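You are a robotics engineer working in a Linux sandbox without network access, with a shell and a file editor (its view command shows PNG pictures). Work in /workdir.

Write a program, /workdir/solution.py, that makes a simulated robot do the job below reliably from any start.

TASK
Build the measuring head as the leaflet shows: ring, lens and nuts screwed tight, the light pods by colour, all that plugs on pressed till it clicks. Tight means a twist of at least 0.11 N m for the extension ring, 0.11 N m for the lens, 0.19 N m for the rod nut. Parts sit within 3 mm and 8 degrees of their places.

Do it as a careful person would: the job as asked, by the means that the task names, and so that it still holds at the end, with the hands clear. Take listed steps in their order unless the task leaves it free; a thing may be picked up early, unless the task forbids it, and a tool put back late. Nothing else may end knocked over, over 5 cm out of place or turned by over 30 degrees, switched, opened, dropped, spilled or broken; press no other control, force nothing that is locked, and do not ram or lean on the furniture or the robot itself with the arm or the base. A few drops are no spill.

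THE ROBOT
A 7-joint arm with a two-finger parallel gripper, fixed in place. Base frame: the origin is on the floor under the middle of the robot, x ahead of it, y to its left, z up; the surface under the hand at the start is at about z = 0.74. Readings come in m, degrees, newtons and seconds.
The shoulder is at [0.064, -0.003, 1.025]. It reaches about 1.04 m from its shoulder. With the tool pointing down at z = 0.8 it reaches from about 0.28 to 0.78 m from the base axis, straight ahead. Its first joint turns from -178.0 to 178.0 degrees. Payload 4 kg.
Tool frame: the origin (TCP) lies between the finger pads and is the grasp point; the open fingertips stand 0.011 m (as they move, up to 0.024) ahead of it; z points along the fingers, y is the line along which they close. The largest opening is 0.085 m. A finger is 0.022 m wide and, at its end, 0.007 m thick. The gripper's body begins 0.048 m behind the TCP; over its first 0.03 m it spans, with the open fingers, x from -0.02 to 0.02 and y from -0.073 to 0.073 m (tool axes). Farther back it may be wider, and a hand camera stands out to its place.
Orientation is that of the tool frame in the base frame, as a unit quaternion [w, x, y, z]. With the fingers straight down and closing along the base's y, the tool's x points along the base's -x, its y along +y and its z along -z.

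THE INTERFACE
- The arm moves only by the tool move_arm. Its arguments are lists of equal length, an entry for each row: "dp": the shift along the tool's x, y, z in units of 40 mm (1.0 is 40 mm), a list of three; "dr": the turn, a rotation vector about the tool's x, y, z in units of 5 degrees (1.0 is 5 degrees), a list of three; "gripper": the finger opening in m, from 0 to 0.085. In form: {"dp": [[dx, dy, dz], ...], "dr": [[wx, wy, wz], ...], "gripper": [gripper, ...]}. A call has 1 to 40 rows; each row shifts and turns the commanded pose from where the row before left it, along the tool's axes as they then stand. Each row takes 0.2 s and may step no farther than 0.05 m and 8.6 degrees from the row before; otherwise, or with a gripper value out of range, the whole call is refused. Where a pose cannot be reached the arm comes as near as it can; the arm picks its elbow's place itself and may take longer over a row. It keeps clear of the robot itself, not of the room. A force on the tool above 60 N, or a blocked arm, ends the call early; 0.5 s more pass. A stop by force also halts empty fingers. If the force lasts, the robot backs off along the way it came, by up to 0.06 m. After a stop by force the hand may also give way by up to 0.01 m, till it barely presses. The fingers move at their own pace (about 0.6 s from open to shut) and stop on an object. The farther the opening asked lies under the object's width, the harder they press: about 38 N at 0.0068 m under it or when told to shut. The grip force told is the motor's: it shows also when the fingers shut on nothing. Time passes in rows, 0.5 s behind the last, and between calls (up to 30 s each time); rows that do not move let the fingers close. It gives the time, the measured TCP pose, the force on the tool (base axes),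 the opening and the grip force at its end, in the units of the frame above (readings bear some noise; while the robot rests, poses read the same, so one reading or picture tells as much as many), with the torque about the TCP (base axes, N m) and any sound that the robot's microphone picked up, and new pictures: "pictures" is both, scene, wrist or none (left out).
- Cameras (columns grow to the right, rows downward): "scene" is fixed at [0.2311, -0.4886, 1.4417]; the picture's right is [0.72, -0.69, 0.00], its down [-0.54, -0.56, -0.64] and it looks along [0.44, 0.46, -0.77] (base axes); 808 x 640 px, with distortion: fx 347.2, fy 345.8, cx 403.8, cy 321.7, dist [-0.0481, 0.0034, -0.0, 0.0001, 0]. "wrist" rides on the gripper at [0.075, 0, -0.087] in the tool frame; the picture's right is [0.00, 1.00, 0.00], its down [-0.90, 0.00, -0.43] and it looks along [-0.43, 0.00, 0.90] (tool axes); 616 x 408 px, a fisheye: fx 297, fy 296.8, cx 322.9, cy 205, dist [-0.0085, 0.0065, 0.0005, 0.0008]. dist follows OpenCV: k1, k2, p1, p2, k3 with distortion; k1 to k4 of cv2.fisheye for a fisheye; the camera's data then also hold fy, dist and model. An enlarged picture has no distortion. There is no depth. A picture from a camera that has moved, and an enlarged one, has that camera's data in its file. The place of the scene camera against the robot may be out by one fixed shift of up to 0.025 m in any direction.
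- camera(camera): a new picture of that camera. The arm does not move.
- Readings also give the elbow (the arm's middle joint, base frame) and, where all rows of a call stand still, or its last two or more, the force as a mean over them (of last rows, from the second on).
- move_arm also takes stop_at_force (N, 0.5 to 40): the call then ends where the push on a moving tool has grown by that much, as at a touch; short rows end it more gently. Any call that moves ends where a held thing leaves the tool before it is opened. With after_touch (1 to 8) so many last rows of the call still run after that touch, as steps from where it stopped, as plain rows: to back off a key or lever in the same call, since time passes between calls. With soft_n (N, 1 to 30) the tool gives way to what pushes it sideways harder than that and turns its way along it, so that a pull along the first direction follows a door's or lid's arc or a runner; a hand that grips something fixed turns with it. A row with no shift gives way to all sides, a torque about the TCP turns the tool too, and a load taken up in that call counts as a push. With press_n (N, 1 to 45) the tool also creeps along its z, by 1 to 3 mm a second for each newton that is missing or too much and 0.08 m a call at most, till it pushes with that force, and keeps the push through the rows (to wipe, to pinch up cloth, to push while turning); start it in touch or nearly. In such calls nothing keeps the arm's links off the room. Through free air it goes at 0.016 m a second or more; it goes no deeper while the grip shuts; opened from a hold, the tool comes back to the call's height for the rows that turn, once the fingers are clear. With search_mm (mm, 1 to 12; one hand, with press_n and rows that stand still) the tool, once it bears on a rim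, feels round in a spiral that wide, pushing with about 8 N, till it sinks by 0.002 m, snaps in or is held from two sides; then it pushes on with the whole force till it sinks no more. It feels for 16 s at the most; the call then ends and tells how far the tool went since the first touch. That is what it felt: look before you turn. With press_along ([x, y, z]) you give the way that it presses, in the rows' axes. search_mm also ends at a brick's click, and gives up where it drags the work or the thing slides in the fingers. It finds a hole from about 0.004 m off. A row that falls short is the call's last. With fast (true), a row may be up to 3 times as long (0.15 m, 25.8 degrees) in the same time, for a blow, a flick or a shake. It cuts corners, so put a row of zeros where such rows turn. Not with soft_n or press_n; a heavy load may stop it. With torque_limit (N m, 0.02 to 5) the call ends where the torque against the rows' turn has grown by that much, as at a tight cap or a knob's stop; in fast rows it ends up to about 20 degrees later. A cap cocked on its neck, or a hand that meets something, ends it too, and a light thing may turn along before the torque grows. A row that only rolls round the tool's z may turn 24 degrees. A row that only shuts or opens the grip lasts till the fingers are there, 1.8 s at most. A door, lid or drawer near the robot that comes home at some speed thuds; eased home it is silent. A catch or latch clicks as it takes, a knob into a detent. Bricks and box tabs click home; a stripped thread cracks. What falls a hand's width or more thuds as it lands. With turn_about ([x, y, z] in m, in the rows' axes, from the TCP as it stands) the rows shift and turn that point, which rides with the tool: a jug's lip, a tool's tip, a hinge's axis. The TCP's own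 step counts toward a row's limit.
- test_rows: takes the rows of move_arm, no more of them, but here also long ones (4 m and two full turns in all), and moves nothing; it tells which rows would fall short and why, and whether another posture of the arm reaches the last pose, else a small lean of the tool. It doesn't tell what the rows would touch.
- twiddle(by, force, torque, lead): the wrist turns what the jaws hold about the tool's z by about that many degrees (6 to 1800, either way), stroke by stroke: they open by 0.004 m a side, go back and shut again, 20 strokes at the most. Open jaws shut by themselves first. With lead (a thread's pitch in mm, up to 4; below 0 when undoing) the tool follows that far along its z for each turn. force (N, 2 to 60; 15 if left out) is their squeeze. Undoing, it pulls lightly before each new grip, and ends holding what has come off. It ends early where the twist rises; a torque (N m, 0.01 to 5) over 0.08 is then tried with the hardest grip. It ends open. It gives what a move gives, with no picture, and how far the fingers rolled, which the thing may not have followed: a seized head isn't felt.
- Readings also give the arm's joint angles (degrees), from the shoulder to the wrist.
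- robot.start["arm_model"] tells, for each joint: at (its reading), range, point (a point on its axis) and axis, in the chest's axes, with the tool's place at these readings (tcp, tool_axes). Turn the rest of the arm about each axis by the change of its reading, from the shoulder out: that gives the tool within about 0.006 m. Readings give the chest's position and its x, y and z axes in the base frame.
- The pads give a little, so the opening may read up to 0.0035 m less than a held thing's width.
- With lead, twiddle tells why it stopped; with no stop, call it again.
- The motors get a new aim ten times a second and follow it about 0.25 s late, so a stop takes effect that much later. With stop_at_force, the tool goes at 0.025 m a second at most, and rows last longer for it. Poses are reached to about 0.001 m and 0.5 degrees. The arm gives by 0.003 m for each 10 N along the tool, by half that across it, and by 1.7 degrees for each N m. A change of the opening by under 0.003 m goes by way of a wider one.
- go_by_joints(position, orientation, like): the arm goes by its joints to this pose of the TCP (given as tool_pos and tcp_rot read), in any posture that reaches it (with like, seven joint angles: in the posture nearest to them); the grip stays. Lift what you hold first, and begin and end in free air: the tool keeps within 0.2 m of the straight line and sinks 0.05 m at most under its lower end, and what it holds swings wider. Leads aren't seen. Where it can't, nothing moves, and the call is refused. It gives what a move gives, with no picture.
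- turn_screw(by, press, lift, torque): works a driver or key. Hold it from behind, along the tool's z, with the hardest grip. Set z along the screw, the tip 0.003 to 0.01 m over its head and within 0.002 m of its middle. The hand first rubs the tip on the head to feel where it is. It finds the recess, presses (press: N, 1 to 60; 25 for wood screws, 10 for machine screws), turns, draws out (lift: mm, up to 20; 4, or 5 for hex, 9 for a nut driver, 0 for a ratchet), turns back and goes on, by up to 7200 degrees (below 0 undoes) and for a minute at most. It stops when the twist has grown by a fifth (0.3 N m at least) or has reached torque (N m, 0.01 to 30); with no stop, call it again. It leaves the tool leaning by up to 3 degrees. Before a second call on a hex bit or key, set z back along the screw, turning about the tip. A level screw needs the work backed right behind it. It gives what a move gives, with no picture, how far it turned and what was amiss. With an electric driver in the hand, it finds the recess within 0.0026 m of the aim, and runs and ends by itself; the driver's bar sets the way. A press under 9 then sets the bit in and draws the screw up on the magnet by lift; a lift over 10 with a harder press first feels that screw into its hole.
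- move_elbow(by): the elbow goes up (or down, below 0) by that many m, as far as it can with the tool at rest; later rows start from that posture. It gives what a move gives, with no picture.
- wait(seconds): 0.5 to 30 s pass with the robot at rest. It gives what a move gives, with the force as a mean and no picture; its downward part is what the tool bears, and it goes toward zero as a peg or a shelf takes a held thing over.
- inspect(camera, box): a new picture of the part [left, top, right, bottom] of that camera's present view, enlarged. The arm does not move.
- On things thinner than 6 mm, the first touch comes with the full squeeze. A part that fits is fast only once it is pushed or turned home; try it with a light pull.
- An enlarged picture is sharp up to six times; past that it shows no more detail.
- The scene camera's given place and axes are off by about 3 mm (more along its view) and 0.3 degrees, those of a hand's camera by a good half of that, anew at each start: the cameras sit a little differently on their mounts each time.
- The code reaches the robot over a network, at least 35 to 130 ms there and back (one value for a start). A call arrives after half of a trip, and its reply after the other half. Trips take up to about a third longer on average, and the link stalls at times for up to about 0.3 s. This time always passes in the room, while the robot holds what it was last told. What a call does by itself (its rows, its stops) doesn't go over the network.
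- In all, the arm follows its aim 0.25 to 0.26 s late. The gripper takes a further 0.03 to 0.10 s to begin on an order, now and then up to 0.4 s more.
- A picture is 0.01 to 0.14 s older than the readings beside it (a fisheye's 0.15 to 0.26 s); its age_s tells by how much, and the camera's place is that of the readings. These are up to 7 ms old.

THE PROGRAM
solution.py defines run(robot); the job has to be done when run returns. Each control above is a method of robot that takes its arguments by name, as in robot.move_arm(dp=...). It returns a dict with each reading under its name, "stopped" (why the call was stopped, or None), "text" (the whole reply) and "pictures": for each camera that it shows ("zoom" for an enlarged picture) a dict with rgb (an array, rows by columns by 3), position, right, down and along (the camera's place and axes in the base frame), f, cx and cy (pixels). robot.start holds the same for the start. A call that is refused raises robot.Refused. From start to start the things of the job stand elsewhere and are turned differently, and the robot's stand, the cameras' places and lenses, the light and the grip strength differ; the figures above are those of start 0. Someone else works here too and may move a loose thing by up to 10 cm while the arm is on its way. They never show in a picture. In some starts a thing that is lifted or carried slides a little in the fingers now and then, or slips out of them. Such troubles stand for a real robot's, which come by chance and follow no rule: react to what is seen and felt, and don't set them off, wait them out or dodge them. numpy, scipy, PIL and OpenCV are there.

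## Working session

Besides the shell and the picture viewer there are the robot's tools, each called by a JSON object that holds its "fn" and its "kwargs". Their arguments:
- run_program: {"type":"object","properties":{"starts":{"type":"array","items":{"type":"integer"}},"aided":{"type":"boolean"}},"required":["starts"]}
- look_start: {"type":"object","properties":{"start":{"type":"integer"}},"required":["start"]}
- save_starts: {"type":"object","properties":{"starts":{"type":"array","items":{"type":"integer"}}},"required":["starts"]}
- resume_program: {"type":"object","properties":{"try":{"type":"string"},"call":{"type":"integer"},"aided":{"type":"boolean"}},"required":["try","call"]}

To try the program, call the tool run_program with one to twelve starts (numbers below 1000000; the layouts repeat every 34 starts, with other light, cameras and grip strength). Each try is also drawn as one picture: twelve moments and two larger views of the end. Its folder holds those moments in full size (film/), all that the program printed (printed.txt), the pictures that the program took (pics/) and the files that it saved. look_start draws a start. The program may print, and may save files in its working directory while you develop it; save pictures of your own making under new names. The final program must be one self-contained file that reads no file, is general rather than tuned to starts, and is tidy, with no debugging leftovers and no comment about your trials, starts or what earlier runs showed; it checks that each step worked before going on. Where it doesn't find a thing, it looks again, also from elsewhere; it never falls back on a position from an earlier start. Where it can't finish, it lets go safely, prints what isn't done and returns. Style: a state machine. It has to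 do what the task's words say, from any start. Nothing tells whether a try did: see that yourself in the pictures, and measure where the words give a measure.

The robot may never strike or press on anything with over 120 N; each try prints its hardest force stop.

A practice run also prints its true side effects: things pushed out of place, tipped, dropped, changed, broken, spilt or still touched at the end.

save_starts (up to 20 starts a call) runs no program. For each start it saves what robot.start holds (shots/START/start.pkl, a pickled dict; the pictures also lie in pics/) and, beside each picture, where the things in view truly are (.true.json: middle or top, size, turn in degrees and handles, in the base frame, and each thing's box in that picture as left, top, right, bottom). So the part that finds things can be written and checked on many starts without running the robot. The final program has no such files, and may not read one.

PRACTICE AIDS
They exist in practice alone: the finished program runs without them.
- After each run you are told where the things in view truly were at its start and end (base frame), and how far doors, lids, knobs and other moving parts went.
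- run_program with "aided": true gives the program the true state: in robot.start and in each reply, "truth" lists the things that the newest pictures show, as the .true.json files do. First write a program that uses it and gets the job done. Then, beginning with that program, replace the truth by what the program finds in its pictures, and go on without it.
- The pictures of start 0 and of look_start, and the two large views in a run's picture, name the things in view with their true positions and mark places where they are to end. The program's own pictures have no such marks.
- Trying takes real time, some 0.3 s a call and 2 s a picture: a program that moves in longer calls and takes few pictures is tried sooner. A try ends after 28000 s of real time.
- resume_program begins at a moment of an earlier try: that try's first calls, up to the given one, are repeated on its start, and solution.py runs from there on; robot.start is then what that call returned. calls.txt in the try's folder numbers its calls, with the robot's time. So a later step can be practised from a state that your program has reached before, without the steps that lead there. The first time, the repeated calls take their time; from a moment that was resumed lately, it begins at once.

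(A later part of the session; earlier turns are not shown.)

```bash
cd /workdir; cat src/d_vision.py src/e_search.py
```

```text
# ---------------------------------------------------------------- pictures and edge fitting

def camera_pose(picture):
    pose = shift(*np.asarray(picture["position"]) * 1000)
    pose[:3, :3] = Rotation.from_matrix(np.stack([picture[k] for k in ("right", "down", "along")], 1)).as_matrix()
    return pose


class View:
    """An undistorted picture of the hand camera, with the camera's pose and what is known to block its sight."""
    COARSE = 3

    def __init__(self, picture, camera, opening, mount_error):
        self.rgb, self.f = picture["rgb"], picture["f"]
        self.middle = np.array([picture["cx"], picture["cy"]])
        self.given = camera
        self.pose = camera @ nudge(mount_error)
        self.tool = camera @ inverse(MOUNT)
        self.tone = np.sqrt(self.rgb.astype(np.float32) + 10)
        self.smooth = cv2.GaussianBlur(self.tone, (0, 0), 1.1)
        self.cover = np.full([size // self.COARSE + 1 for size in self.rgb.shape[:2]], np.inf)
        self.blind(hand_shape(opening)[:13], self.tool, 0.3)
        self.known_slopes, self.maps = {}, None

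    @property
    def eye(self):
        return self.pose[:3, 3]

    def project(self, points, pose=None):
        pose = self.pose if pose is None else pose
        seen = (points - pose[:3, 3]) @ pose[:3, :3]
        return self.middle + self.f * seen[..., :2] / np.maximum(seen[..., 2:], 1.0)

    def rays(self, pixels):
        flat = (np.asarray(pixels, float) - self.middle) / self.f
        return np.concatenate([flat, np.ones(flat.shape[:-1] + (1,))], -1) @ self.pose[:3, :3].T

    def on_level(self, pixels, z):
        """Where the rays of these pixels meet the level z."""
        rays = self.rays(pixels)
        return self.eye + rays * (z - self.eye[2]) / np.minimum(rays[..., 2:], -1e-3)

    def depth(self, points):
        return (points - self.eye) @ self.pose[:3, 2]

    def inside(self, pixels, margin=3):
        return ((pixels >= margin) & (pixels <= np.array(self.rgb.shape[1::-1]) - 1 - margin)).all(-1)

    def cast(self, shape, pose, pixels, grow=0.0):
        """For each pixel the depth at which it meets the shape, and the number of the piece met (else -1)."""
        back = inverse(pose)
        eye, ways = apply(back, self.eye), self.rays(pixels) @ back[:3, :3].T
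        depth, piece = np.full(ways.shape[:-1], np.inf), np.full(ways.shape[:-1], -1)
        for number, solid in enumerate(shape):
            enter, leave = solid.span(eye, ways, -grow - 0.01 * (number + 1))
            nearer = (enter < leave) & (enter > 0) & (enter < depth)
            depth[nearer], piece[nearer] = enter[nearer], number
        return depth, piece

    def window(self, shape, pose, grow=0.0):
        """The corners of the picture's part that the shape takes up."""
        pixels = self.project(apply(pose, bounds(tuple(shape), grow).corners()))
        return pixels.min(0), pixels.max(0)

    def blind(self, shape, pose, grow=0.5):
        """Notes that the shape hides what is behind it."""
        for solid in solids(shape):
            low, high = (np.clip(corner / self.COARSE + k, 0, self.cover.shape[::-1]).astype(int)
                         for corner, k in zip(self.window([solid], pose, grow), (0, 2)))
            if (high > low).all():
                pixels = np.stack(np.meshgrid(*map(np.arange, low, high)), -1) * self.COARSE
                part = self.cover[low[1]:high[1], low[0]:high[0]]
                np.minimum(part, self.cast([solid], pose, pixels, grow)[0], out=part)

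    def shows(self, points):
        """Which points lie in the picture with nothing known in front of them."""
        pixels = self.project(points)
        return self.inside(pixels) & (self.depth(points) < lookup(self.cover, pixels / self.COARSE))

    def open_to(self, pixels, z, admits):
        """Which pixels look freely at admitted points of the level z."""
        points = self.on_level(pixels, z)
        return admits(points) & (self.depth(points) < lookup(self.cover, pixels / self.COARSE))

    def scale(self, point):
        """Pixels per mm at a point."""
        return self.f / max(20.0, self.depth(point))

    def slopes(self, blur):
        """The products of the colour gradients (uu, uv, vv), scaled so that a step gives about its height."""
        blur = 2 ** (round(2 * np.log2(max(blur, 1.0))) / 2)
        if blur not in self.known_slopes:
            smooth = cv2.GaussianBlur(self.tone, (0, 0), blur)
            du, dv = (cv2.Sobel(smooth, cv2.CV_32F, k, 1 - k, scale=np.hypot(blur, 1.2) / 3.2) for k in (1, 0))
            self.known_slopes[blur] = np.stack([(du * du).sum(2), (du * dv).sum(2), (dv * dv).sum(2)], 2)
        return self.known_slopes[blur]


def visible_edges(shape, pose, view, count=40):
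    """Points on the edges that the view shows, and their directions, in the shape's frame."""
    eye = apply(inverse(pose), view.eye)
    points, ways = (np.vstack(found) for found in zip(*(s.edges(eye, count) for s in shape)))
    keep = ~hidden(points, eye, shape) & view.shows(apply(pose, points))
    return points[keep], ways[keep]


def normals(view, points, ways):
    along = view.project(points + 0.1 * ways) - view.project(points)
    return along[..., ::-1] * [1, -1] / (np.linalg.norm(along, axis=-1, keepdims=True) + 1e-9)


def lookup(image, pixels):
    u, v = (np.clip(np.rint(pixels[..., k]), 0, image.shape[1 - k] - 1).astype(int) for k in (0, 1))
    return image[v, u]


def place(poses, points):
    """The points under each of many poses."""
    return points @ poses[:, :3, :3].transpose(0, 2, 1) + poses[:, None, :3, 3]


def edge_scores(view, slopes, poses, points, ways):
    """For each pose, from 0 to 1: how well the picture has edges along those of the shape."""
    world = place(poses, points)
    across = normals(view, world, ways @ poses[:, :3, :3].transpose(0, 2, 1))
    g = lookup(slopes, view.project(world))
    square = g[..., 0] * across[..., 0] ** 2 + 2 * g[..., 1] * across.prod(-1) + g[..., 2] * across[..., 1] ** 2
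    strength = np.sqrt(np.maximum(square, 0))
    straight = square / (g[..., 0] + g[..., 2] + 1e-3)
    return (straight ** 2 * strength / (strength + 1.5)).mean(1)


def steps_within(ranges, pitches):
    """A grid of small moves (three shifts, three turns), as poses."""
    axes = [np.linspace(-r, r, 2 * int(np.ceil(r / p)) + 1) if r else [0.0] for r, p in zip(ranges, pitches)]
    grid = np.stack(np.meshgrid(*axes, indexing="ij"), -1).reshape(-1, 6)
    poses = np.tile(np.eye(4), (len(grid), 1, 1))
    poses[:, :3, 3] = grid[:, :3]
    poses[:, :3, :3] = Rotation.from_rotvec(grid[:, 3:], degrees=True).as_matrix()
    return poses


def align(shape, pose, views, ranges, axes=None, pitch=0.5):
    """The pose within these ranges at which the shape's edges meet those of the pictures best.

    The moves are taken along the axes of the pose `axes` and about its origin."""
    axes = pose if axes is None else axes
    swing = np.degrees(pitch / max(radius_of(shape), 15)) * 1.5
    poses = axes @ steps_within(ranges, [pitch] * 3 + [swing] * 3) @ inverse(axes) @ pose
    total = np.zeros(len(poses))
    for view in views:
        points, ways = visible_edges(shape, pose, view, 20)
        if len(points):
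            slopes = view.slopes(0.5 * pitch * view.scale(pose[:3, 3]))
            total += len(points) * np.concatenate([edge_scores(view, slopes, poses[k:k + 2000], points, ways)
                                                   for k in range(0, len(poses), 2000)])
    return poses[np.argmax(total)]


def nearest_edges(view, pixels, across, reach):
    """How far along each normal the clearest edge lies, and how much it counts."""
    steps = np.arange(-reach - 1, reach + 1.01, 0.5)
    grid = (pixels[:, None] + steps[:, None] * across[:, None]).astype(np.float32)
    profile = cv2.remap(view.smooth, grid[..., 0], grid[..., 1], cv2.INTER_LINEAR, borderMode=cv2.BORDER_REPLICATE)
    strength = np.linalg.norm(profile[:, 2:] - profile[:, :-2], axis=2)
    before, here, after = strength[:, :-2], strength[:, 1:-1], strength[:, 2:]
    merit = np.where((here >= before) & (here >= after), here, 0) * np.exp(-(steps[2:-2] / reach) ** 2)
    rows, best = np.arange(len(pixels)), merit.argmax(1)
    a, b, c = before[rows, best], here[rows, best], after[rows, best]
    offset = steps[2:-2][best] + np.clip(0.25 * (a - c) / np.minimum(a - 2 * b + c, -1e-6), -0.5, 0.5)
    return offset, np.where(merit[rows, best] > 0, np.clip((b - 0.08) / 0.5, 0, 1), 0)


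def fit(shape, pose, views, spread, axes=None, mount_error=None):
    """Refines a pose by the edges in the views. Gives the pose and the share of the edges that were found.

    spread holds how far each of the six moves (along `axes`) is expected to go. With mount_error, that
    array is refined as well, and the views are corrected by it."""
    axes = pose if axes is None else axes
    held = inverse(axes) @ pose
    spread = np.concatenate([spread, [0] * 6 if mount_error is None else [2, 2, 2, 0.3, 0.3, 0.3]]).astype(float)
    free = np.flatnonzero(spread)
    state = np.concatenate([np.zeros(6), np.zeros(6) if mount_error is None else mount_error])

    def seen(state, view, points):
        camera = view.pose if mount_error is None else view.given @ nudge(state[6:])
        return view.project(apply(axes @ nudge(state[:6]) @ held, points), camera)

    share = 0.0
    for reach_mm in (0.9, 0.7, 0.5, 0.4, 0.3, 0.3):
        slopes, offsets, weights, widths = [], [], [], []
        for view in views:
            points, ways = visible_edges(shape, pose, view)
            if not len(points):
                continue
            pixels = seen(state, view, points)
            across = normals(view, apply(pose, points), ways @ pose[:3, :3].T)
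            reach = max(2.0, round(2 * reach_mm * view.scale(pose[:3, 3])) / 2)
            offset, weight = nearest_edges(view, pixels, across, reach)
            slopes.append(np.stack([((seen(state + 1e-3 * np.eye(12)[k], view, points) - pixels) * across).sum(1) / 1e-3
                                    for k in free], 1))
            offsets.append(offset)
            weights.append(weight)
            widths.append(np.full(len(points), 0.4 * reach))
        if not slopes:
            return pose, 0.0
        slope, offset, weight, width = map(np.concatenate, (slopes, offsets, weights, widths))
        prior, step = np.diag(spread[free] ** -2.0), np.zeros(len(free))
        for _ in range(6):
            trust = weight / (1 + ((offset - slope @ step) / width) ** 2) / width ** 2 / 10
            step = np.linalg.solve(slope.T @ (slope * trust[:, None]) + prior,
                                   slope.T @ (trust * offset) - prior @ state[free])
        state[free] += step
        pose = axes @ nudge(state[:6]) @ held
        share = float(np.mean((weight > 0.1) & (np.abs(offset - slope @ step) < 1.5 * width)))
        if mount_error is not None:
            mount_error[:] = state[6:]
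            for view in views:
                view.pose = view.given @ nudge(mount_error)
    return pose, share


# ---------------------------------------------------------------- finding things by their colours

COLOURS = ("table", "grey", "black", "red", "gold", "green", "blue", "purple")
HUES = {"red": (8, 28), "gold": (68, 30), "green": (132, 32), "blue": (-120, 34), "purple": (-55, 28)}
GREY_TINT = np.array([-0.06, -0.095], np.float32)


def ramp(value, low, high):
    return np.clip((value - low) / (high - low), 0, 1)


def tint_and_light(view):
    """The logarithms of red over green and green over blue, and of the brightness."""
    level = cv2.GaussianBlur(view.rgb.astype(np.float32), (0, 0), 0.8) + 8
    return np.log(level[..., :2] / level[..., 1:]), np.log(level.mean(2))


def table_tint(views):
    """The commonest warm tint within the arm's reach."""
    samples = []
    for view in views:
        pixels = np.stack(np.meshgrid(*(np.arange(4, size, 6) for size in view.rgb.shape[1::-1])), -1).reshape(-1, 2)
        points = view.on_level(pixels, TABLE)
        away = np.hypot(*(points - SHOULDER)[:, :2].T)
        samples.append(lookup(tint_and_light(view)[0], pixels)[(away > 380) & (away < 800) & view.shows(points)])
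    samples = np.vstack(samples)
    counts, *edges = np.histogram2d(*samples.T, bins=80, range=[[-0.3, 0.5]] * 2)
    counts = cv2.GaussianBlur(counts, (0, 0), 1.2)
    peaks = np.argwhere((counts == cv2.dilate(counts, np.ones((5, 5)))) & (counts > 0.15 * counts.max()))
    tint = max(edges[0][peaks] + 0.005, key=sum)
    return np.median(samples[np.linalg.norm(samples - tint, axis=1) < 0.03], 0)


def colour_maps(view, table):
    """For each pixel and each of the COLOURS, from 0 to 1: how well it suits."""
    tint, light = tint_and_light(view)
    plain = ramp(np.linalg.norm(tint - table, axis=2), 0.065, 0.035)
    light -= np.percentile(light[plain > 0.5], 60) if plain.mean() > 0.05 else np.median(light)
    tint -= table + GREY_TINT
    depth, hue = np.linalg.norm(tint, axis=2), np.degrees(np.arctan2(tint[..., 1], tint[..., 0]))
    maps = {name: ramp(np.abs(wrap(hue - middle)), half + 6, half - 6) * ramp(depth, 0.14, 0.24) * (1 - plain)
            for name, (middle, half) in HUES.items()}
    maps["gold"] *= ramp(depth, 0.18, 0.28)
    maps["table"] = plain * ramp(light, -1.2, -0.7)
    maps["black"] = ramp(light, -0.4, -0.8) * ramp(depth, 0.65, 0.45)
    maps["grey"] = (1 - plain) * ramp(depth, 0.24, 0.14) * ramp(light, -1.0, -0.6)
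    return np.stack([maps[name] for name in COLOURS], 2).astype(np.float32)


@dataclass
class Sketch:
    """Pixels on a shape and round it, with the colour that each should have or, round it, should not have."""
    pixels: np.ndarray
    colours: np.ndarray
    round_it: np.ndarray
    depths: np.ndarray
    pitch: float


def sketch(shape, pose, view):
    coloured = tuple(solid for solid in shape if solid.colour)
    centre = apply(pose, middle_of(coloured))
    pitch = np.clip(bounds(coloured).length / 22, 1.3, 5.0) * view.scale(centre)
    low, high = view.window(coloured, pose)
    if (high - low).max() > 200 * pitch:
        return None
    pixels = np.stack(np.meshgrid(*(np.arange(a - 3 * pitch, b + 3 * pitch, pitch) for a, b in zip(low, high))), -1)
    depths, piece = view.cast(shape, pose, pixels)
    numbers = np.array([COLOURS.index(solid.colour) + 1 if solid.colour else 0 for solid in shape] + [0], np.uint8)
    colours = numbers[piece]
    beside = np.where(cv2.dilate(colours, np.ones((3, 3))) > 0, cv2.dilate(colours, np.ones((3, 3))),
                      cv2.dilate(colours, np.ones((5, 5))))
    round_it = (piece < 0) & (beside > 1)
    colours = np.where(round_it, beside, colours)
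    keep = colours > 0
    depths = np.where(round_it, view.depth(centre), depths)
    return Sketch(pixels[keep], colours[keep].astype(int) - 1, round_it[keep], depths[keep], pitch)


def colour_scores(view, drawn, moves):
    """For each move of a sketch in the picture, from 0 to 1: how well the colours agree."""
    pixels = drawn.pixels + moves[:, None]
    seen = view.inside(pixels) & (drawn.depths < lookup(view.cover, pixels / view.COARSE))
    u, v = (np.clip(np.rint(pixels[..., k]), 0, view.maps.shape[1 - k] - 1).astype(int) for k in (0, 1))
    agrees = np.abs(drawn.round_it - view.maps[v, u, drawn.colours])
    groups = np.where(drawn.round_it, -1, drawn.colours)
    members = (groups[:, None] == np.unique(groups)).astype(np.float32)
    counts = seen @ members
    shares = ((agrees * seen) @ members + 0.5) / (counts + 1.5)
    weights = np.sqrt(members.sum(0)) * np.where(np.unique(groups) < 0, 1.5, 1.0)
    return np.exp(np.log(shares) @ weights / weights.sum()) * ramp(seen[:, ~drawn.round_it].mean(1), 0.3, 0.7)


def best_by_colour(shape, pose, view, reach):
    """Slides a pose on its level by up to about reach, to where the colours agree best. Gives score and pose."""
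    drawn = sketch(shape, pose, view)
    if drawn is None or drawn.round_it.all():
        return 0.0, pose
    centre = apply(pose, middle_of(tuple(solid for solid in shape if solid.colour)))
    grid = np.stack(np.meshgrid(*[np.arange(-2, 3)] * 2), -1).reshape(-1, 2)
    move, step, score = np.zeros(2), max(reach * view.scale(centre) / 2.5, 0.31 * drawn.pitch), 0.0
    while step > 0.3 * drawn.pitch:
        moves = move + step * grid
        scores = colour_scores(view, drawn, moves)
        move, score, step = moves[scores.argmax()], float(scores.max()), step / 3
        if score < 0.25:
            break
    return score, shift(*view.on_level(view.project(centre) + move, centre[2]) - centre) @ pose


def edge_score(shape, pose, view):
    points, ways = visible_edges(shape, pose, view, 24)
    if len(points) < 10:
        return 0.0
    return float(edge_scores(view, view.slopes(0.3 * view.scale(pose[:3, 3])), pose[None], points, ways)[0])


def spots(view, colour, size, least, admits):
    """The pixels where a colour, smoothed over so many mm, has a peak. admits tells which pixels count."""
    sigma = size * view.scale(view.on_level(np.array(view.rgb.shape[1::-1]) / 2, TABLE)) / 3
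    shrink = int(np.clip(sigma / 2, 3, 12))
    small = cv2.resize(view.maps[..., COLOURS.index(colour)], None, fx=1 / shrink, fy=1 / shrink,
                       interpolation=cv2.INTER_AREA)
    pixels = (np.stack(np.meshgrid(*map(np.arange, small.shape[::-1])), -1) + 0.5) * shrink
    small = cv2.GaussianBlur(small * admits(pixels), (0, 0), sigma / shrink)
    span = 2 * int(1.5 * sigma / shrink) + 1
    small *= small == cv2.dilate(small, np.ones((span, span)))
    found = []
    while small.max() > least and len(found) < 8:
        found.append(pixels[np.unravel_index(small.argmax(), small.shape)])
        small[np.linalg.norm(pixels - found[-1], axis=2) < 2 * sigma] = 0
    return found


def snap(shape, pose, view, reach, swing):
    """Moves a pose on its level onto the edges of a picture."""
    for pitch in (reach / 3, reach / 9):
        axes = shift(*apply(pose, middle_of(shape)))
        pose = align(shape, pose, [view], [reach, reach, 0, 0, 0, swing], axes, max(pitch, 0.4))
        reach, swing = reach / 3, swing / 3
    return pose


def find_slab(slab_shape, view, admits):
    """The poses at which a grey slab may lie on the table."""
    box = bounds(slab_shape)
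    for pixel in spots(view, "grey", box.width, 0.4, lambda pixels: view.open_to(pixels, TABLE, admits)):
        point = [*view.on_level(pixel, TABLE + box.z1)[:2], TABLE]
        trials = [best_by_colour(slab_shape, resting(slab_shape, UPRIGHT, yaw, point), view, 40) for yaw in range(0, 180, 10)]
        score, pose = max(trials, key=lambda trial: trial[0])
        if score > 0.6:
            yield score, pose


def find_plate(views):
    """The best pose for the base plate, with its score."""
    found, middle = [(0.0, None)], shift(*middle_of(PLATE_SLAB))
    for view in views:
        for score, pose in find_slab(PLATE_SLAB, view, lambda points: np.linalg.norm(points - SHOULDER, axis=-1) < 900):
            for yaw in (0, 180):
                trial = snap(PLATE, pose @ middle @ turn(z=yaw) @ inverse(middle), view, 8, 7)
                found.append((score * edge_score(PLATE_FITTINGS[:4], trial, view), trial))
    return max(found, key=lambda trial: trial[0])


def find_rack(views, admits):
    """The best pose for the tubes' rack, with its score."""
    found = [(0.0, None)]
    for view in views:
        for score, pose in find_slab(RACK_SLAB, view, admits):
            pose = snap(RACK_SLAB, snap(RACK_SLAB, pose, view, 12, 7), view, 3, 2)
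            found.append((score * edge_score(RACK_SLAB, pose, view), pose))
    return max(found, key=lambda trial: trial[0])


def find_leaflet(views, plate):
    """The pose behind the plate at which the leaflet's outline parts the table from what is not table."""
    def outline(grow):
        half = LEAFLET.length / 2 + grow
        return apply(LEAFLET_LEAN, [[x, -grow, 0] for x in np.linspace(-200, 200, 24)]
                     + [[x, y, 0] for x in (-half, half) for y in np.linspace(10, 130, 12)])

    pose = plate @ shift(y=190)
    for ranges, pitch in (([160, 90, 0, 0, 0, 16], 10.0), ([12, 12, 0, 0, 0, 3], 3.0)):
        poses = pose @ steps_within(ranges, [pitch] * 5 + [pitch / 4])
        gain, count = np.zeros(len(poses)), 40
        for view in views:
            table = cv2.blur(view.maps[..., COLOURS.index("table")], (5, 5))
            inner, outer = (view.project(place(poses, outline(grow))) for grow in (-pitch, pitch))
            seen = view.inside(inner) & view.inside(outer)
            gain += (seen * (lookup(table, outer) - lookup(table, inner))).sum(1)
            count += seen.sum(1)
        pose, score = poses[np.argmax(gain / count)], np.max(gain / count)
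    return score, pose


def judged(kind, pose, view):
    """The thing with a score that tells how well the view's colours and edges bear it out."""
    shape = PARTS[kind].shape
    return Thing(kind, pose, best_by_colour(shape, pose, view, 2)[0] * edge_score(shape, pose, view))


def guesses(kind, point, view, rests):
    """For each way of resting, the best pose of a part that rests near a point."""
    shape = PARTS[kind].shape
    size = radius_of(shape)
    for rest, period in rests:
        stride = 10 if size > 30 else 15
        trials = [best_by_colour(shape, resting(shape, rest, yaw, point), view, 0.8 * size + 4)
                  for yaw in np.arange(0, period or 1, stride)]
        score, pose = max(trials, key=lambda trial: trial[0])
        if score > 0.5:
            thing = judged(kind, snap(shape, pose, view, 2.5 + size / 20, 0.7 * stride if period else 0), view)
            yield thing if rest is UPRIGHT else replace(thing, score=0.92 * thing.score)


def overlap(thing, other):
    """Whether two things would take up the same room."""
    for one, two in ((thing, other), (other, thing)):
        inner = middle_of(one.part.shape) + 0.6 * (bounds(one.part.shape).corners() - middle_of(one.part.shape))
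        points = apply(inverse(two.pose) @ one.pose, np.vstack([inner, inner.mean(0)]))
        if min(solid.distance(points).min() for solid in solids(two.part.shape)) < 0.5:
            return True
    return False
```

```bash
cd /workdir; cat src/f_arm.py src/g_bench.py; cat devlog.py
```

```text
# ---------------------------------------------------------------- moving the arm

class Stopped(Exception):
    """A move that was meant to be free ended early."""


def between(start, end, share):
    pose = start @ turn(*share * rotation_vector(inverse(start) @ end))
    pose[:3, 3] = start[:3, 3] + share * (end[:3, 3] - start[:3, 3])
    return pose


def apart(one, other):
    """The distance and the angle between two poses."""
    change = inverse(one) @ other
    return np.linalg.norm(change[:3, 3]), np.linalg.norm(rotation_vector(change))


def curve(*stations):
    """Poses, each a row's step from the last, through stations given in polar form."""
    poses = []
    for start, end in zip(stations, stations[1:]):
        change = np.subtract(end, start)
        length = np.linalg.norm([np.radians(change[0]) * max(start[1], end[1]), *change[1:3]])
        count = int(np.ceil(max(length / 40, (abs(change[0] + change[3]) + np.linalg.norm(change[4:])) / 8)))
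        poses += [within_reach(from_polar(*(start + change * (k + 1) / count))) for k in range(count)]
    return poses


class Arm:
    """Moves to poses in the base frame, and takes pictures of given places."""

    def __init__(self, robot):
        self.robot = robot
        self.lens = robot.start["pictures"].get("wrist") or robot.camera(camera="wrist")["pictures"]["wrist"]
        self.mount_error = np.zeros(6)
        self.camera_offsets = []
        self.grip = 1000 * min(robot.start["width"], 0.085)
        self.clicked = False
        self.note(robot.start)

    def note(self, reply):
        """Takes in a reply. Tells why the call was stopped, or None."""
        w, x, y, z = reply["tcp_rot"]
        self.pose = shift(*np.asarray(reply["tool_pos"]) * 1000)
        self.pose[:3, :3] = Rotation.from_quat([x, y, z, w]).as_matrix()
        self.width, self.squeeze, self.joints = 1000 * reply["width"], reply["gripper_force"], reply["joint angles"]
        self.clicked |= any(sound in str(reply.get("heard")) for sound in ("snap", "click"))
        return reply["stopped"]

    @property
    def station(self):
        """The pose in polar form, with the roll counted the way that the wrist has turned."""
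        station = polar(self.pose)
        station[3] = self.joints[6] + wrap(station[3] - self.joints[6])
        return station

    def move(self, *waypoints, step=45.0, rest=0, **options):
        """Goes through the waypoints on straight lines. Tells why it was stopped, or None."""
        poses = [self.pose]
        for goal in waypoints:
            start = poses[-1]
            count = int(np.ceil(max(*np.divide(apart(start, goal), (step, 8.4)), 1e-9)))
            poses += [between(start, goal, (k + 1) / count) for k in range(count)]
        moves = [inverse(a) @ b for a, b in zip(poses, poses[1:])] + [np.eye(4)] * rest
        for first in range(0, len(moves), 40):
            rows = moves[first:first + 40]
            stopped = self.note(self.robot.move_arm(
                dp=[np.round(row[:3, 3] / 40, 7).tolist() for row in rows],
                dr=[np.round(rotation_vector(row) / 5, 7).tolist() for row in rows],
                gripper=[float(self.grip) / 1000] * len(rows), **options))
            if stopped:
                return stopped
        return None

    def go(self, *waypoints, **options):
        """A move that has to run to its end."""
        stopped = self.move(*waypoints, **options)
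        if stopped:
            raise Stopped(stopped)

    def settle(self, goal, within, degrees=1.0):
        """Corrects what the readings show to be left of the way to a pose in free air."""
        for _ in range(6):
            left, angle = apart(self.pose, goal)
            if gap(self.pose, goal) < within and left < within + 0.7 and angle < degrees:
                break
            self.go(between(self.pose, goal, 0.7 if left < 3 else 0.9), rest=1)

    def lower(self, goal, rest=0):
        """Goes down slowly, and no farther than to a light touch."""
        self.go(goal, step=20, rest=rest, stop_at_force=6)

    def press(self, force, rows=5, **options):
        """Pushes straight down with this force."""
        return self.move(rest=rows, press_n=float(force), press_along=(-self.pose[2, :3]).tolist(), **options)

        self.grip = float(np.clip(opening, 0, WIDEST))
        self.move(rest=1)

    def twiddle(self, by, torque, lead):
        stopped = self.note(self.robot.twiddle(by=by, force=15, torque=torque, lead=lead))
        self.grip = min(self.width, WIDEST) if self.squeeze < 3 else 0.0
        return stopped

    def unfold(self):
        """Rises clear of the bench and brings the elbow up."""
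        angle, away, z = polar(self.pose)[:3]
        self.go(within_reach(shift(z=max(0.0, 1110 - z)) @ self.pose))
        for away, roll in ((420, 90), (300, 90), (300, 0), (420, -90)):
            if self.joints[1] > -10 and abs(self.joints[2]) < 75:
                break
            goal = from_polar(angle, away, 1110, roll)
            x, y, z, w = Rotation.from_matrix(goal[:3, :3]).as_quat().tolist()
            try:
                self.note(self.robot.go_by_joints(position=(goal[:3, 3] / 1000).tolist(), orientation=[w, x, y, z],
                                                  like=[float(angle), 10, 0, 85, 0, 85, roll]))
            except self.robot.Refused:
                self.go(*curve(self.station, polar(goal)))

    def look(self, point, size):
        """An enlarged picture that takes in about this many mm round a point."""
        seen = apply(inverse(self.pose @ MOUNT), point)
        aside = np.hypot(*seen[:2]) + 1e-9
        angle = np.arctan2(aside, seen[2])
        bent = angle * np.polyval([*self.lens["dist"][::-1], 1.0], angle ** 2)
        middle = np.array([self.lens["cx"], self.lens["cy"]]) + self.lens["f"] * bent * seen[:2] / aside
        half = max(45.0, self.lens["f"] * np.arctan2(size / 2, np.linalg.norm(seen)))
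        limit = np.array(self.lens["rgb"].shape[1::-1])
        middle = np.clip(middle, 10, limit - 10)
        box = [*np.maximum(middle - half, 0), *np.minimum(middle + half, limit)]
        picture = self.robot.inspect(camera="wrist", box=[int(v) for v in box])["pictures"]["zoom"]
        camera = camera_pose(picture)
        self.camera_offsets.append((camera @ inverse(MOUNT) - self.pose)[:3, 3])
        return View(picture, shift(*-np.median(self.camera_offsets, 0)) @ camera, self.width, self.mount_error)


# ---------------------------------------------------------------- what is known of the bench

def over(top, pose, points):
    """How far the points lie outside the outline of a flat top; below 0 inside."""
    return replace(top, z0=-np.inf, z1=np.inf).distance(apply(inverse(pose), points))


class Bench:
    """Where the fixtures and the parts are."""
    SEARCH_ORDER = ("bridge", "camera", "lens", "filter", "driver", "nut", "ring", "laser", "red pod", "green pod",
                    "blue pod", "tube", "white pod")

    def __init__(self, plate, tint):
        self.plate, self.tint = plate, tint
        self.leaflet = self.rack = self.held = None
        self.loose, self.mounted, self.last_seen = [], [], {}

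    def fixtures(self):
        known = [(PLATE, self.plate), (RACK, self.rack), *((t.part.shape, t.pose) for t in self.mounted)]
        if self.leaflet is not None:
            known.append(((LEAFLET,), self.leaflet @ LEAFLET_LEAN))
        return [(shape, pose) for shape, pose in known if pose is not None]

    def supports(self):
        """The flat tops that parts can rest on, from the highest down, each with its pose."""
        tops = [(t.part.body, t.pose) for t in self.mounted if t.kind == "bridge"]
        tops += [(PLATE_SLAB[0], self.plate), (RACK_SLAB[0], self.rack), (BENCH, self.plate)]
        return [(top, pose) for top, pose in tops if pose is not None]

    def admits(self, points):
        return over(BENCH, self.plate, points) < -12

    def missing(self):
        """The kinds of which not all parts are accounted for."""
        kinds = [t.kind for t in self.loose + self.mounted + [self.held] if t]
        return [kind for kind, part in PARTS.items() if kinds.count(kind) < part.count]

    def prepare(self, view):
        view.maps = colour_maps(view, self.tint)
        for shape, pose in self.fixtures():
            view.blind(shape, pose, 6.0 if LEAFLET in shape else 1.0)
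        if self.held:
            view.blind(self.held.part.shape, self.held.pose, 2.0)
        return view

    def footholds(self, kind, view):
        """The points on the supports near which the view has the colour of this kind."""
        part = PARTS[kind]
        supports = self.supports()[-1 if part.key == "grey" or kind == "bridge" else 0:]

        def admits(pixels):
            return np.any([view.open_to(pixels, pose[2, 3] + top.z1 + 3, lambda points: over(top, pose, points) < margin)
                           for top, pose in supports for margin in [-12 if top is BENCH else 3]], 0)

        for pixel in spots(view, part.key, bounds(part.shape).width, 0.1, admits):
            for top, pose in supports:
                level = pose[2, 3] + top.z1
                point = np.array([*view.on_level(pixel, level + min(middle_of(part.shape)[2], 20))[:2], level])
                if over(top, pose, point) < 8:
                    yield point
                if over(top, pose, point) < -8:
                    break

    def racked_tubes(self, view):
        shape = PARTS["tube"].shape
        for x in RACK_PINS if self.rack is not None else ():
            pose = self.rack @ shift(x, 0, RACK_SLAB[0].z1)
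            if view.shows(apply(pose, [[0, 0, 25.0], [0, 0, 70.0]])).all():
                pose = snap(shape, pose, view, 7, 0)
                yield Thing("tube", pose, edge_score(shape, pose, view))

    def search(self, views):
        """Looks for the missing parts in these views: first for plain upright ones, then for all."""
        for least, count in ((0.42, 1), (0.25, 4)):
            for kind in self.SEARCH_ORDER:
                if kind == "tube" and kind in self.missing():
                    self.adopt([thing for view in views for thing in self.racked_tubes(view)], 0.42, views)
                if kind in self.missing():
                    self.adopt([thing for view in views for point in self.footholds(kind, view)
                                for thing in guesses(kind, point, view, rests_of(PARTS[kind])[:count])], least, views)

    def has_room(self, thing):
        """Whether a thing can be there: on the bench, and neither in another one nor on a fitting or a seat's ring."""
        foot = np.array([*thing.middle[:2], lowest(thing.part.shape, thing.pose)])
        fittings = [(solid, self.plate) for solid in PLATE_TABS + PLATE_FITTINGS]
        fittings += [(Disc(8, 9, 16, "", x, y), t.pose) for t in self.mounted if t.kind == "bridge" for x, y in POD_PINS]
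        return (self.admits(foot) and not any(overlap(thing, other) for other in self.loose + self.mounted)
                and all(solid.distance(apply(inverse(pose), foot + [0, 0, 2])) > 2 for solid, pose in fittings))

    def adopt(self, things, least, views):
        """Takes the best of these things. Spare ones are kept till a nearer look tells which are true."""
        for thing in sorted(things, key=lambda thing: -thing.score):
            if thing.score > (least if thing.kind in self.missing() else max(least, 0.45)) and self.has_room(thing):
                self.loose.append(thing)
                for view in views:
                    view.blind(thing.part.shape, thing.pose, 2.5)

    def forget(self, thing):
        self.loose.remove(thing)
        self.last_seen[thing.kind] = thing.middle

    def refresh(self, view):
        """Checks the loose parts that a view shows, and looks for those that are missing."""
        self.prepare(view)
        for thing in sorted(self.loose, key=lambda thing: view.depth(thing.middle)):
            shape = thing.part.shape
            if view.shows(apply(thing.pose, skin_of(shape))).mean() > 0.9 and view.scale(thing.middle) > 1:
                pose = snap(shape, thing.pose, view, 4.5, 5 if thing.has_yaw else 0)
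                thing.score = max(judged(thing.kind, pose, view).score, edge_score(shape, pose, view) - 0.15)
                if thing.score < 0.28:
                    self.forget(thing)
                    continue
                thing.pose = pose
            view.blind(shape, thing.pose, 2.0)
        self.search([view])


# ================= DEV LOGGING (not part of the final program)
import time as _time, traceback as _tb
np.set_printoptions(suppress=True,precision=2,linewidth=220)
_L=open('log.txt','w'); _J=[None]; _N={'calls':0,'pics':0,'t':0.0,'truth':[]}
def log(*a): print('%5.0f c%-4d'%(_N['t'],_N['calls']),*a,file=_L,flush=True)
_NAMES={'camera':'camera','extension ring':'ring','lens':'lens','filter':'filter','line laser':'laser','light driver':'driver','spacer tube':'tube','rod nut':'nut','light pod':'pod','light bridge':'bridge'}
def _true(kind,point):
    c=[t for t in _N['truth'] if _NAMES.get(t['name'])==kind.split()[-1]]
    if not c: return ''
    t=min(c,key=lambda t:np.linalg.norm(np.array(t['centre'])*1000-point))
    return 'TRUE-EST %s tilt %s yaw %s'%(np.round(np.array(t['centre'])*1000-point,1),t['tilt'],t['yaw'])
class _Spy:
    def __init__(s,r): s._r=r; s.start=r.start; s.Refused=r.Refused
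    def __getattr__(s,n):
        f=getattr(s._r,n)
        def g(**k):
            try: r=f(**k)
            except s.Refused as e: log('REFUSED',n,e); raise
            _N['calls']+=1; _N['t']=r.get('time',_N['t'])
            if r.get('truth'): _N['truth']=r['truth']
            if n=='inspect': _N['pics']+=1; return r
            o={a:b for a,b in k.items() if a not in('dp','dr','gripper','press_along','stop_at_force')}
            extra={a:b for a,b in r.items() if a not in ('text','time','tool_pos','tcp_rot','contact_force','wrist_torque','width','gripper_force','joint angles','elbow','chest position','chest axes','truth','pictures','arm_model',"joints allow a turn about the tool's z of",'stops so far','mean force') and b is not None}
            if o or extra:
                j=_J[0]; d=''
                if j and j.goal is not None and j.task is not None:
                    d='off %s'%np.round(np.array(r['tool_pos'])*1000-(j.goal@inverse(j.task.held))[:3,3],1)
                log('   ',n,o,d,'F',r.get('mean force',r['contact_force']),'w %.1f'%(1000*r['width']),r['gripper_force'],extra or '')
            return r
        return g
def _wrap(name,show):
    f=globals()[name]
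    def g(*a,**k):
        r=f(*a,**k); log('   ',name,'pic%d'%_N['pics'],show(r,*a)); return r
    globals()[name]=g
_wrap('calibrate',lambda r,p,v,m:(r[0][:3,3],round(yaw_of(r[0]),2),round(r[1],2),m))
_wrap('find_plate',lambda r,v:round(r[0],2)); _wrap('find_rack',lambda r,*a:round(r[0],2)); _wrap('find_leaflet',lambda r,*a:round(r[0],2))
_wrap('measure_resting',lambda r,t,v:'%s moved %s share %.2f %s'%(t.kind,(r[0]-t.pose)[:2,3],r[1],_true(t.kind,apply(r[0],middle_of(t.part.shape)))))
_wrap('measure_held',lambda r,s,h,v,w:'middle %s change %s turn %s share %.2f %s'%(apply(r,middle_of(s)),apply(r,middle_of(s))-apply(h,middle_of(s)),rotation_vector(r@inverse(h)),fit(s,v.tool@r,[v],[.01]*6)[1],_true(_J[0].task.thing.kind,apply(v.tool@r,middle_of(s)))))
_wrap('measure_seated',lambda r,p,s,v:'off %s share %.2f %s'%((inverse(s)@r[0])[:3,3],r[1],_true(_J[0].task.thing.kind,apply(s,middle_of(p.shape)))))
_wrap('pod_steps',lambda r,b,v:[(k,(inverse(b)@p)[:2,3].round()) for k,p in r])
def _method(cls,name,after):
    f=getattr(cls,name)
    def g(self,*a,**k):
        before=list(getattr(self,'loose',[])); r=f(self,*a,**k); after(self,before,*a); return r
    setattr(cls,name,g)
def _diff(b,before,*a):
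    new=[t for t in b.loose if t not in before]; gone=[t for t in before if t not in b.loose]
    if new or gone: log('    pic%d'%_N['pics'],'new',[(t.kind,(inverse(b.plate)@t.pose)[:3,3].round().tolist(),round(lean_of(t.pose)),round(t.score,2)) for t in new],'gone',[(t.kind,round(t.score,2)) for t in gone],'missing',b.missing())
_method(Bench,'search',_diff)
_f=Bench.forget
def _forget(b,t):
    if t.score<0.28: log('    FORGET pic%d'%_N['pics'],t.kind,round(t.score,2))
    _f(b,t)
Bench.forget=_forget
def _state(name):
    f=getattr(Job,name)
    def g(self):
        t=self.task; d=''
        if name in('grasp','drag'): d='%s %s r%.0f az%.0f z%.0f roll%.0f tilt%.0f'%(t.thing.kind,getattr(t,'purpose','drag'),*polar(t.tool)[[1,0,2,3]],tilt_of(t.tool))
        if name in('insert','set_down'): d='%s roll%.0f tilt%.0f j%s'%(t.thing.kind,polar(self.arm.pose)[3],tilt_of(self.arm.pose),np.round(self.arm.joints).astype(int).tolist())
        if name not in('choose','approach','carry','screw','check') or self.effort>1: log(name.upper(),d,'e%d'%self.effort)
        try: return f(self)
        except Stopped as e: log('  STOPPED in',name,e,self.arm.pose[:3,3],self.arm.joints); raise
    g.__name__=name; setattr(Job,name,g)
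for _n in 'survey take_stock choose search approach grasp unscrew drag carry set_down drop_off insert screw check push read_rings recover give_up finish'.split(): _state(_n)
def run(robot):
    t=_time.time(); _J[0]=Job(_Spy(robot))
    try: _J[0].run()
    except Exception: log(_tb.format_exc()); print('CRASH')
    log('END real %.0f s cpu %.0f pics %d'%(_time.time()-t,_time.process_time(),_N['pics']))
```

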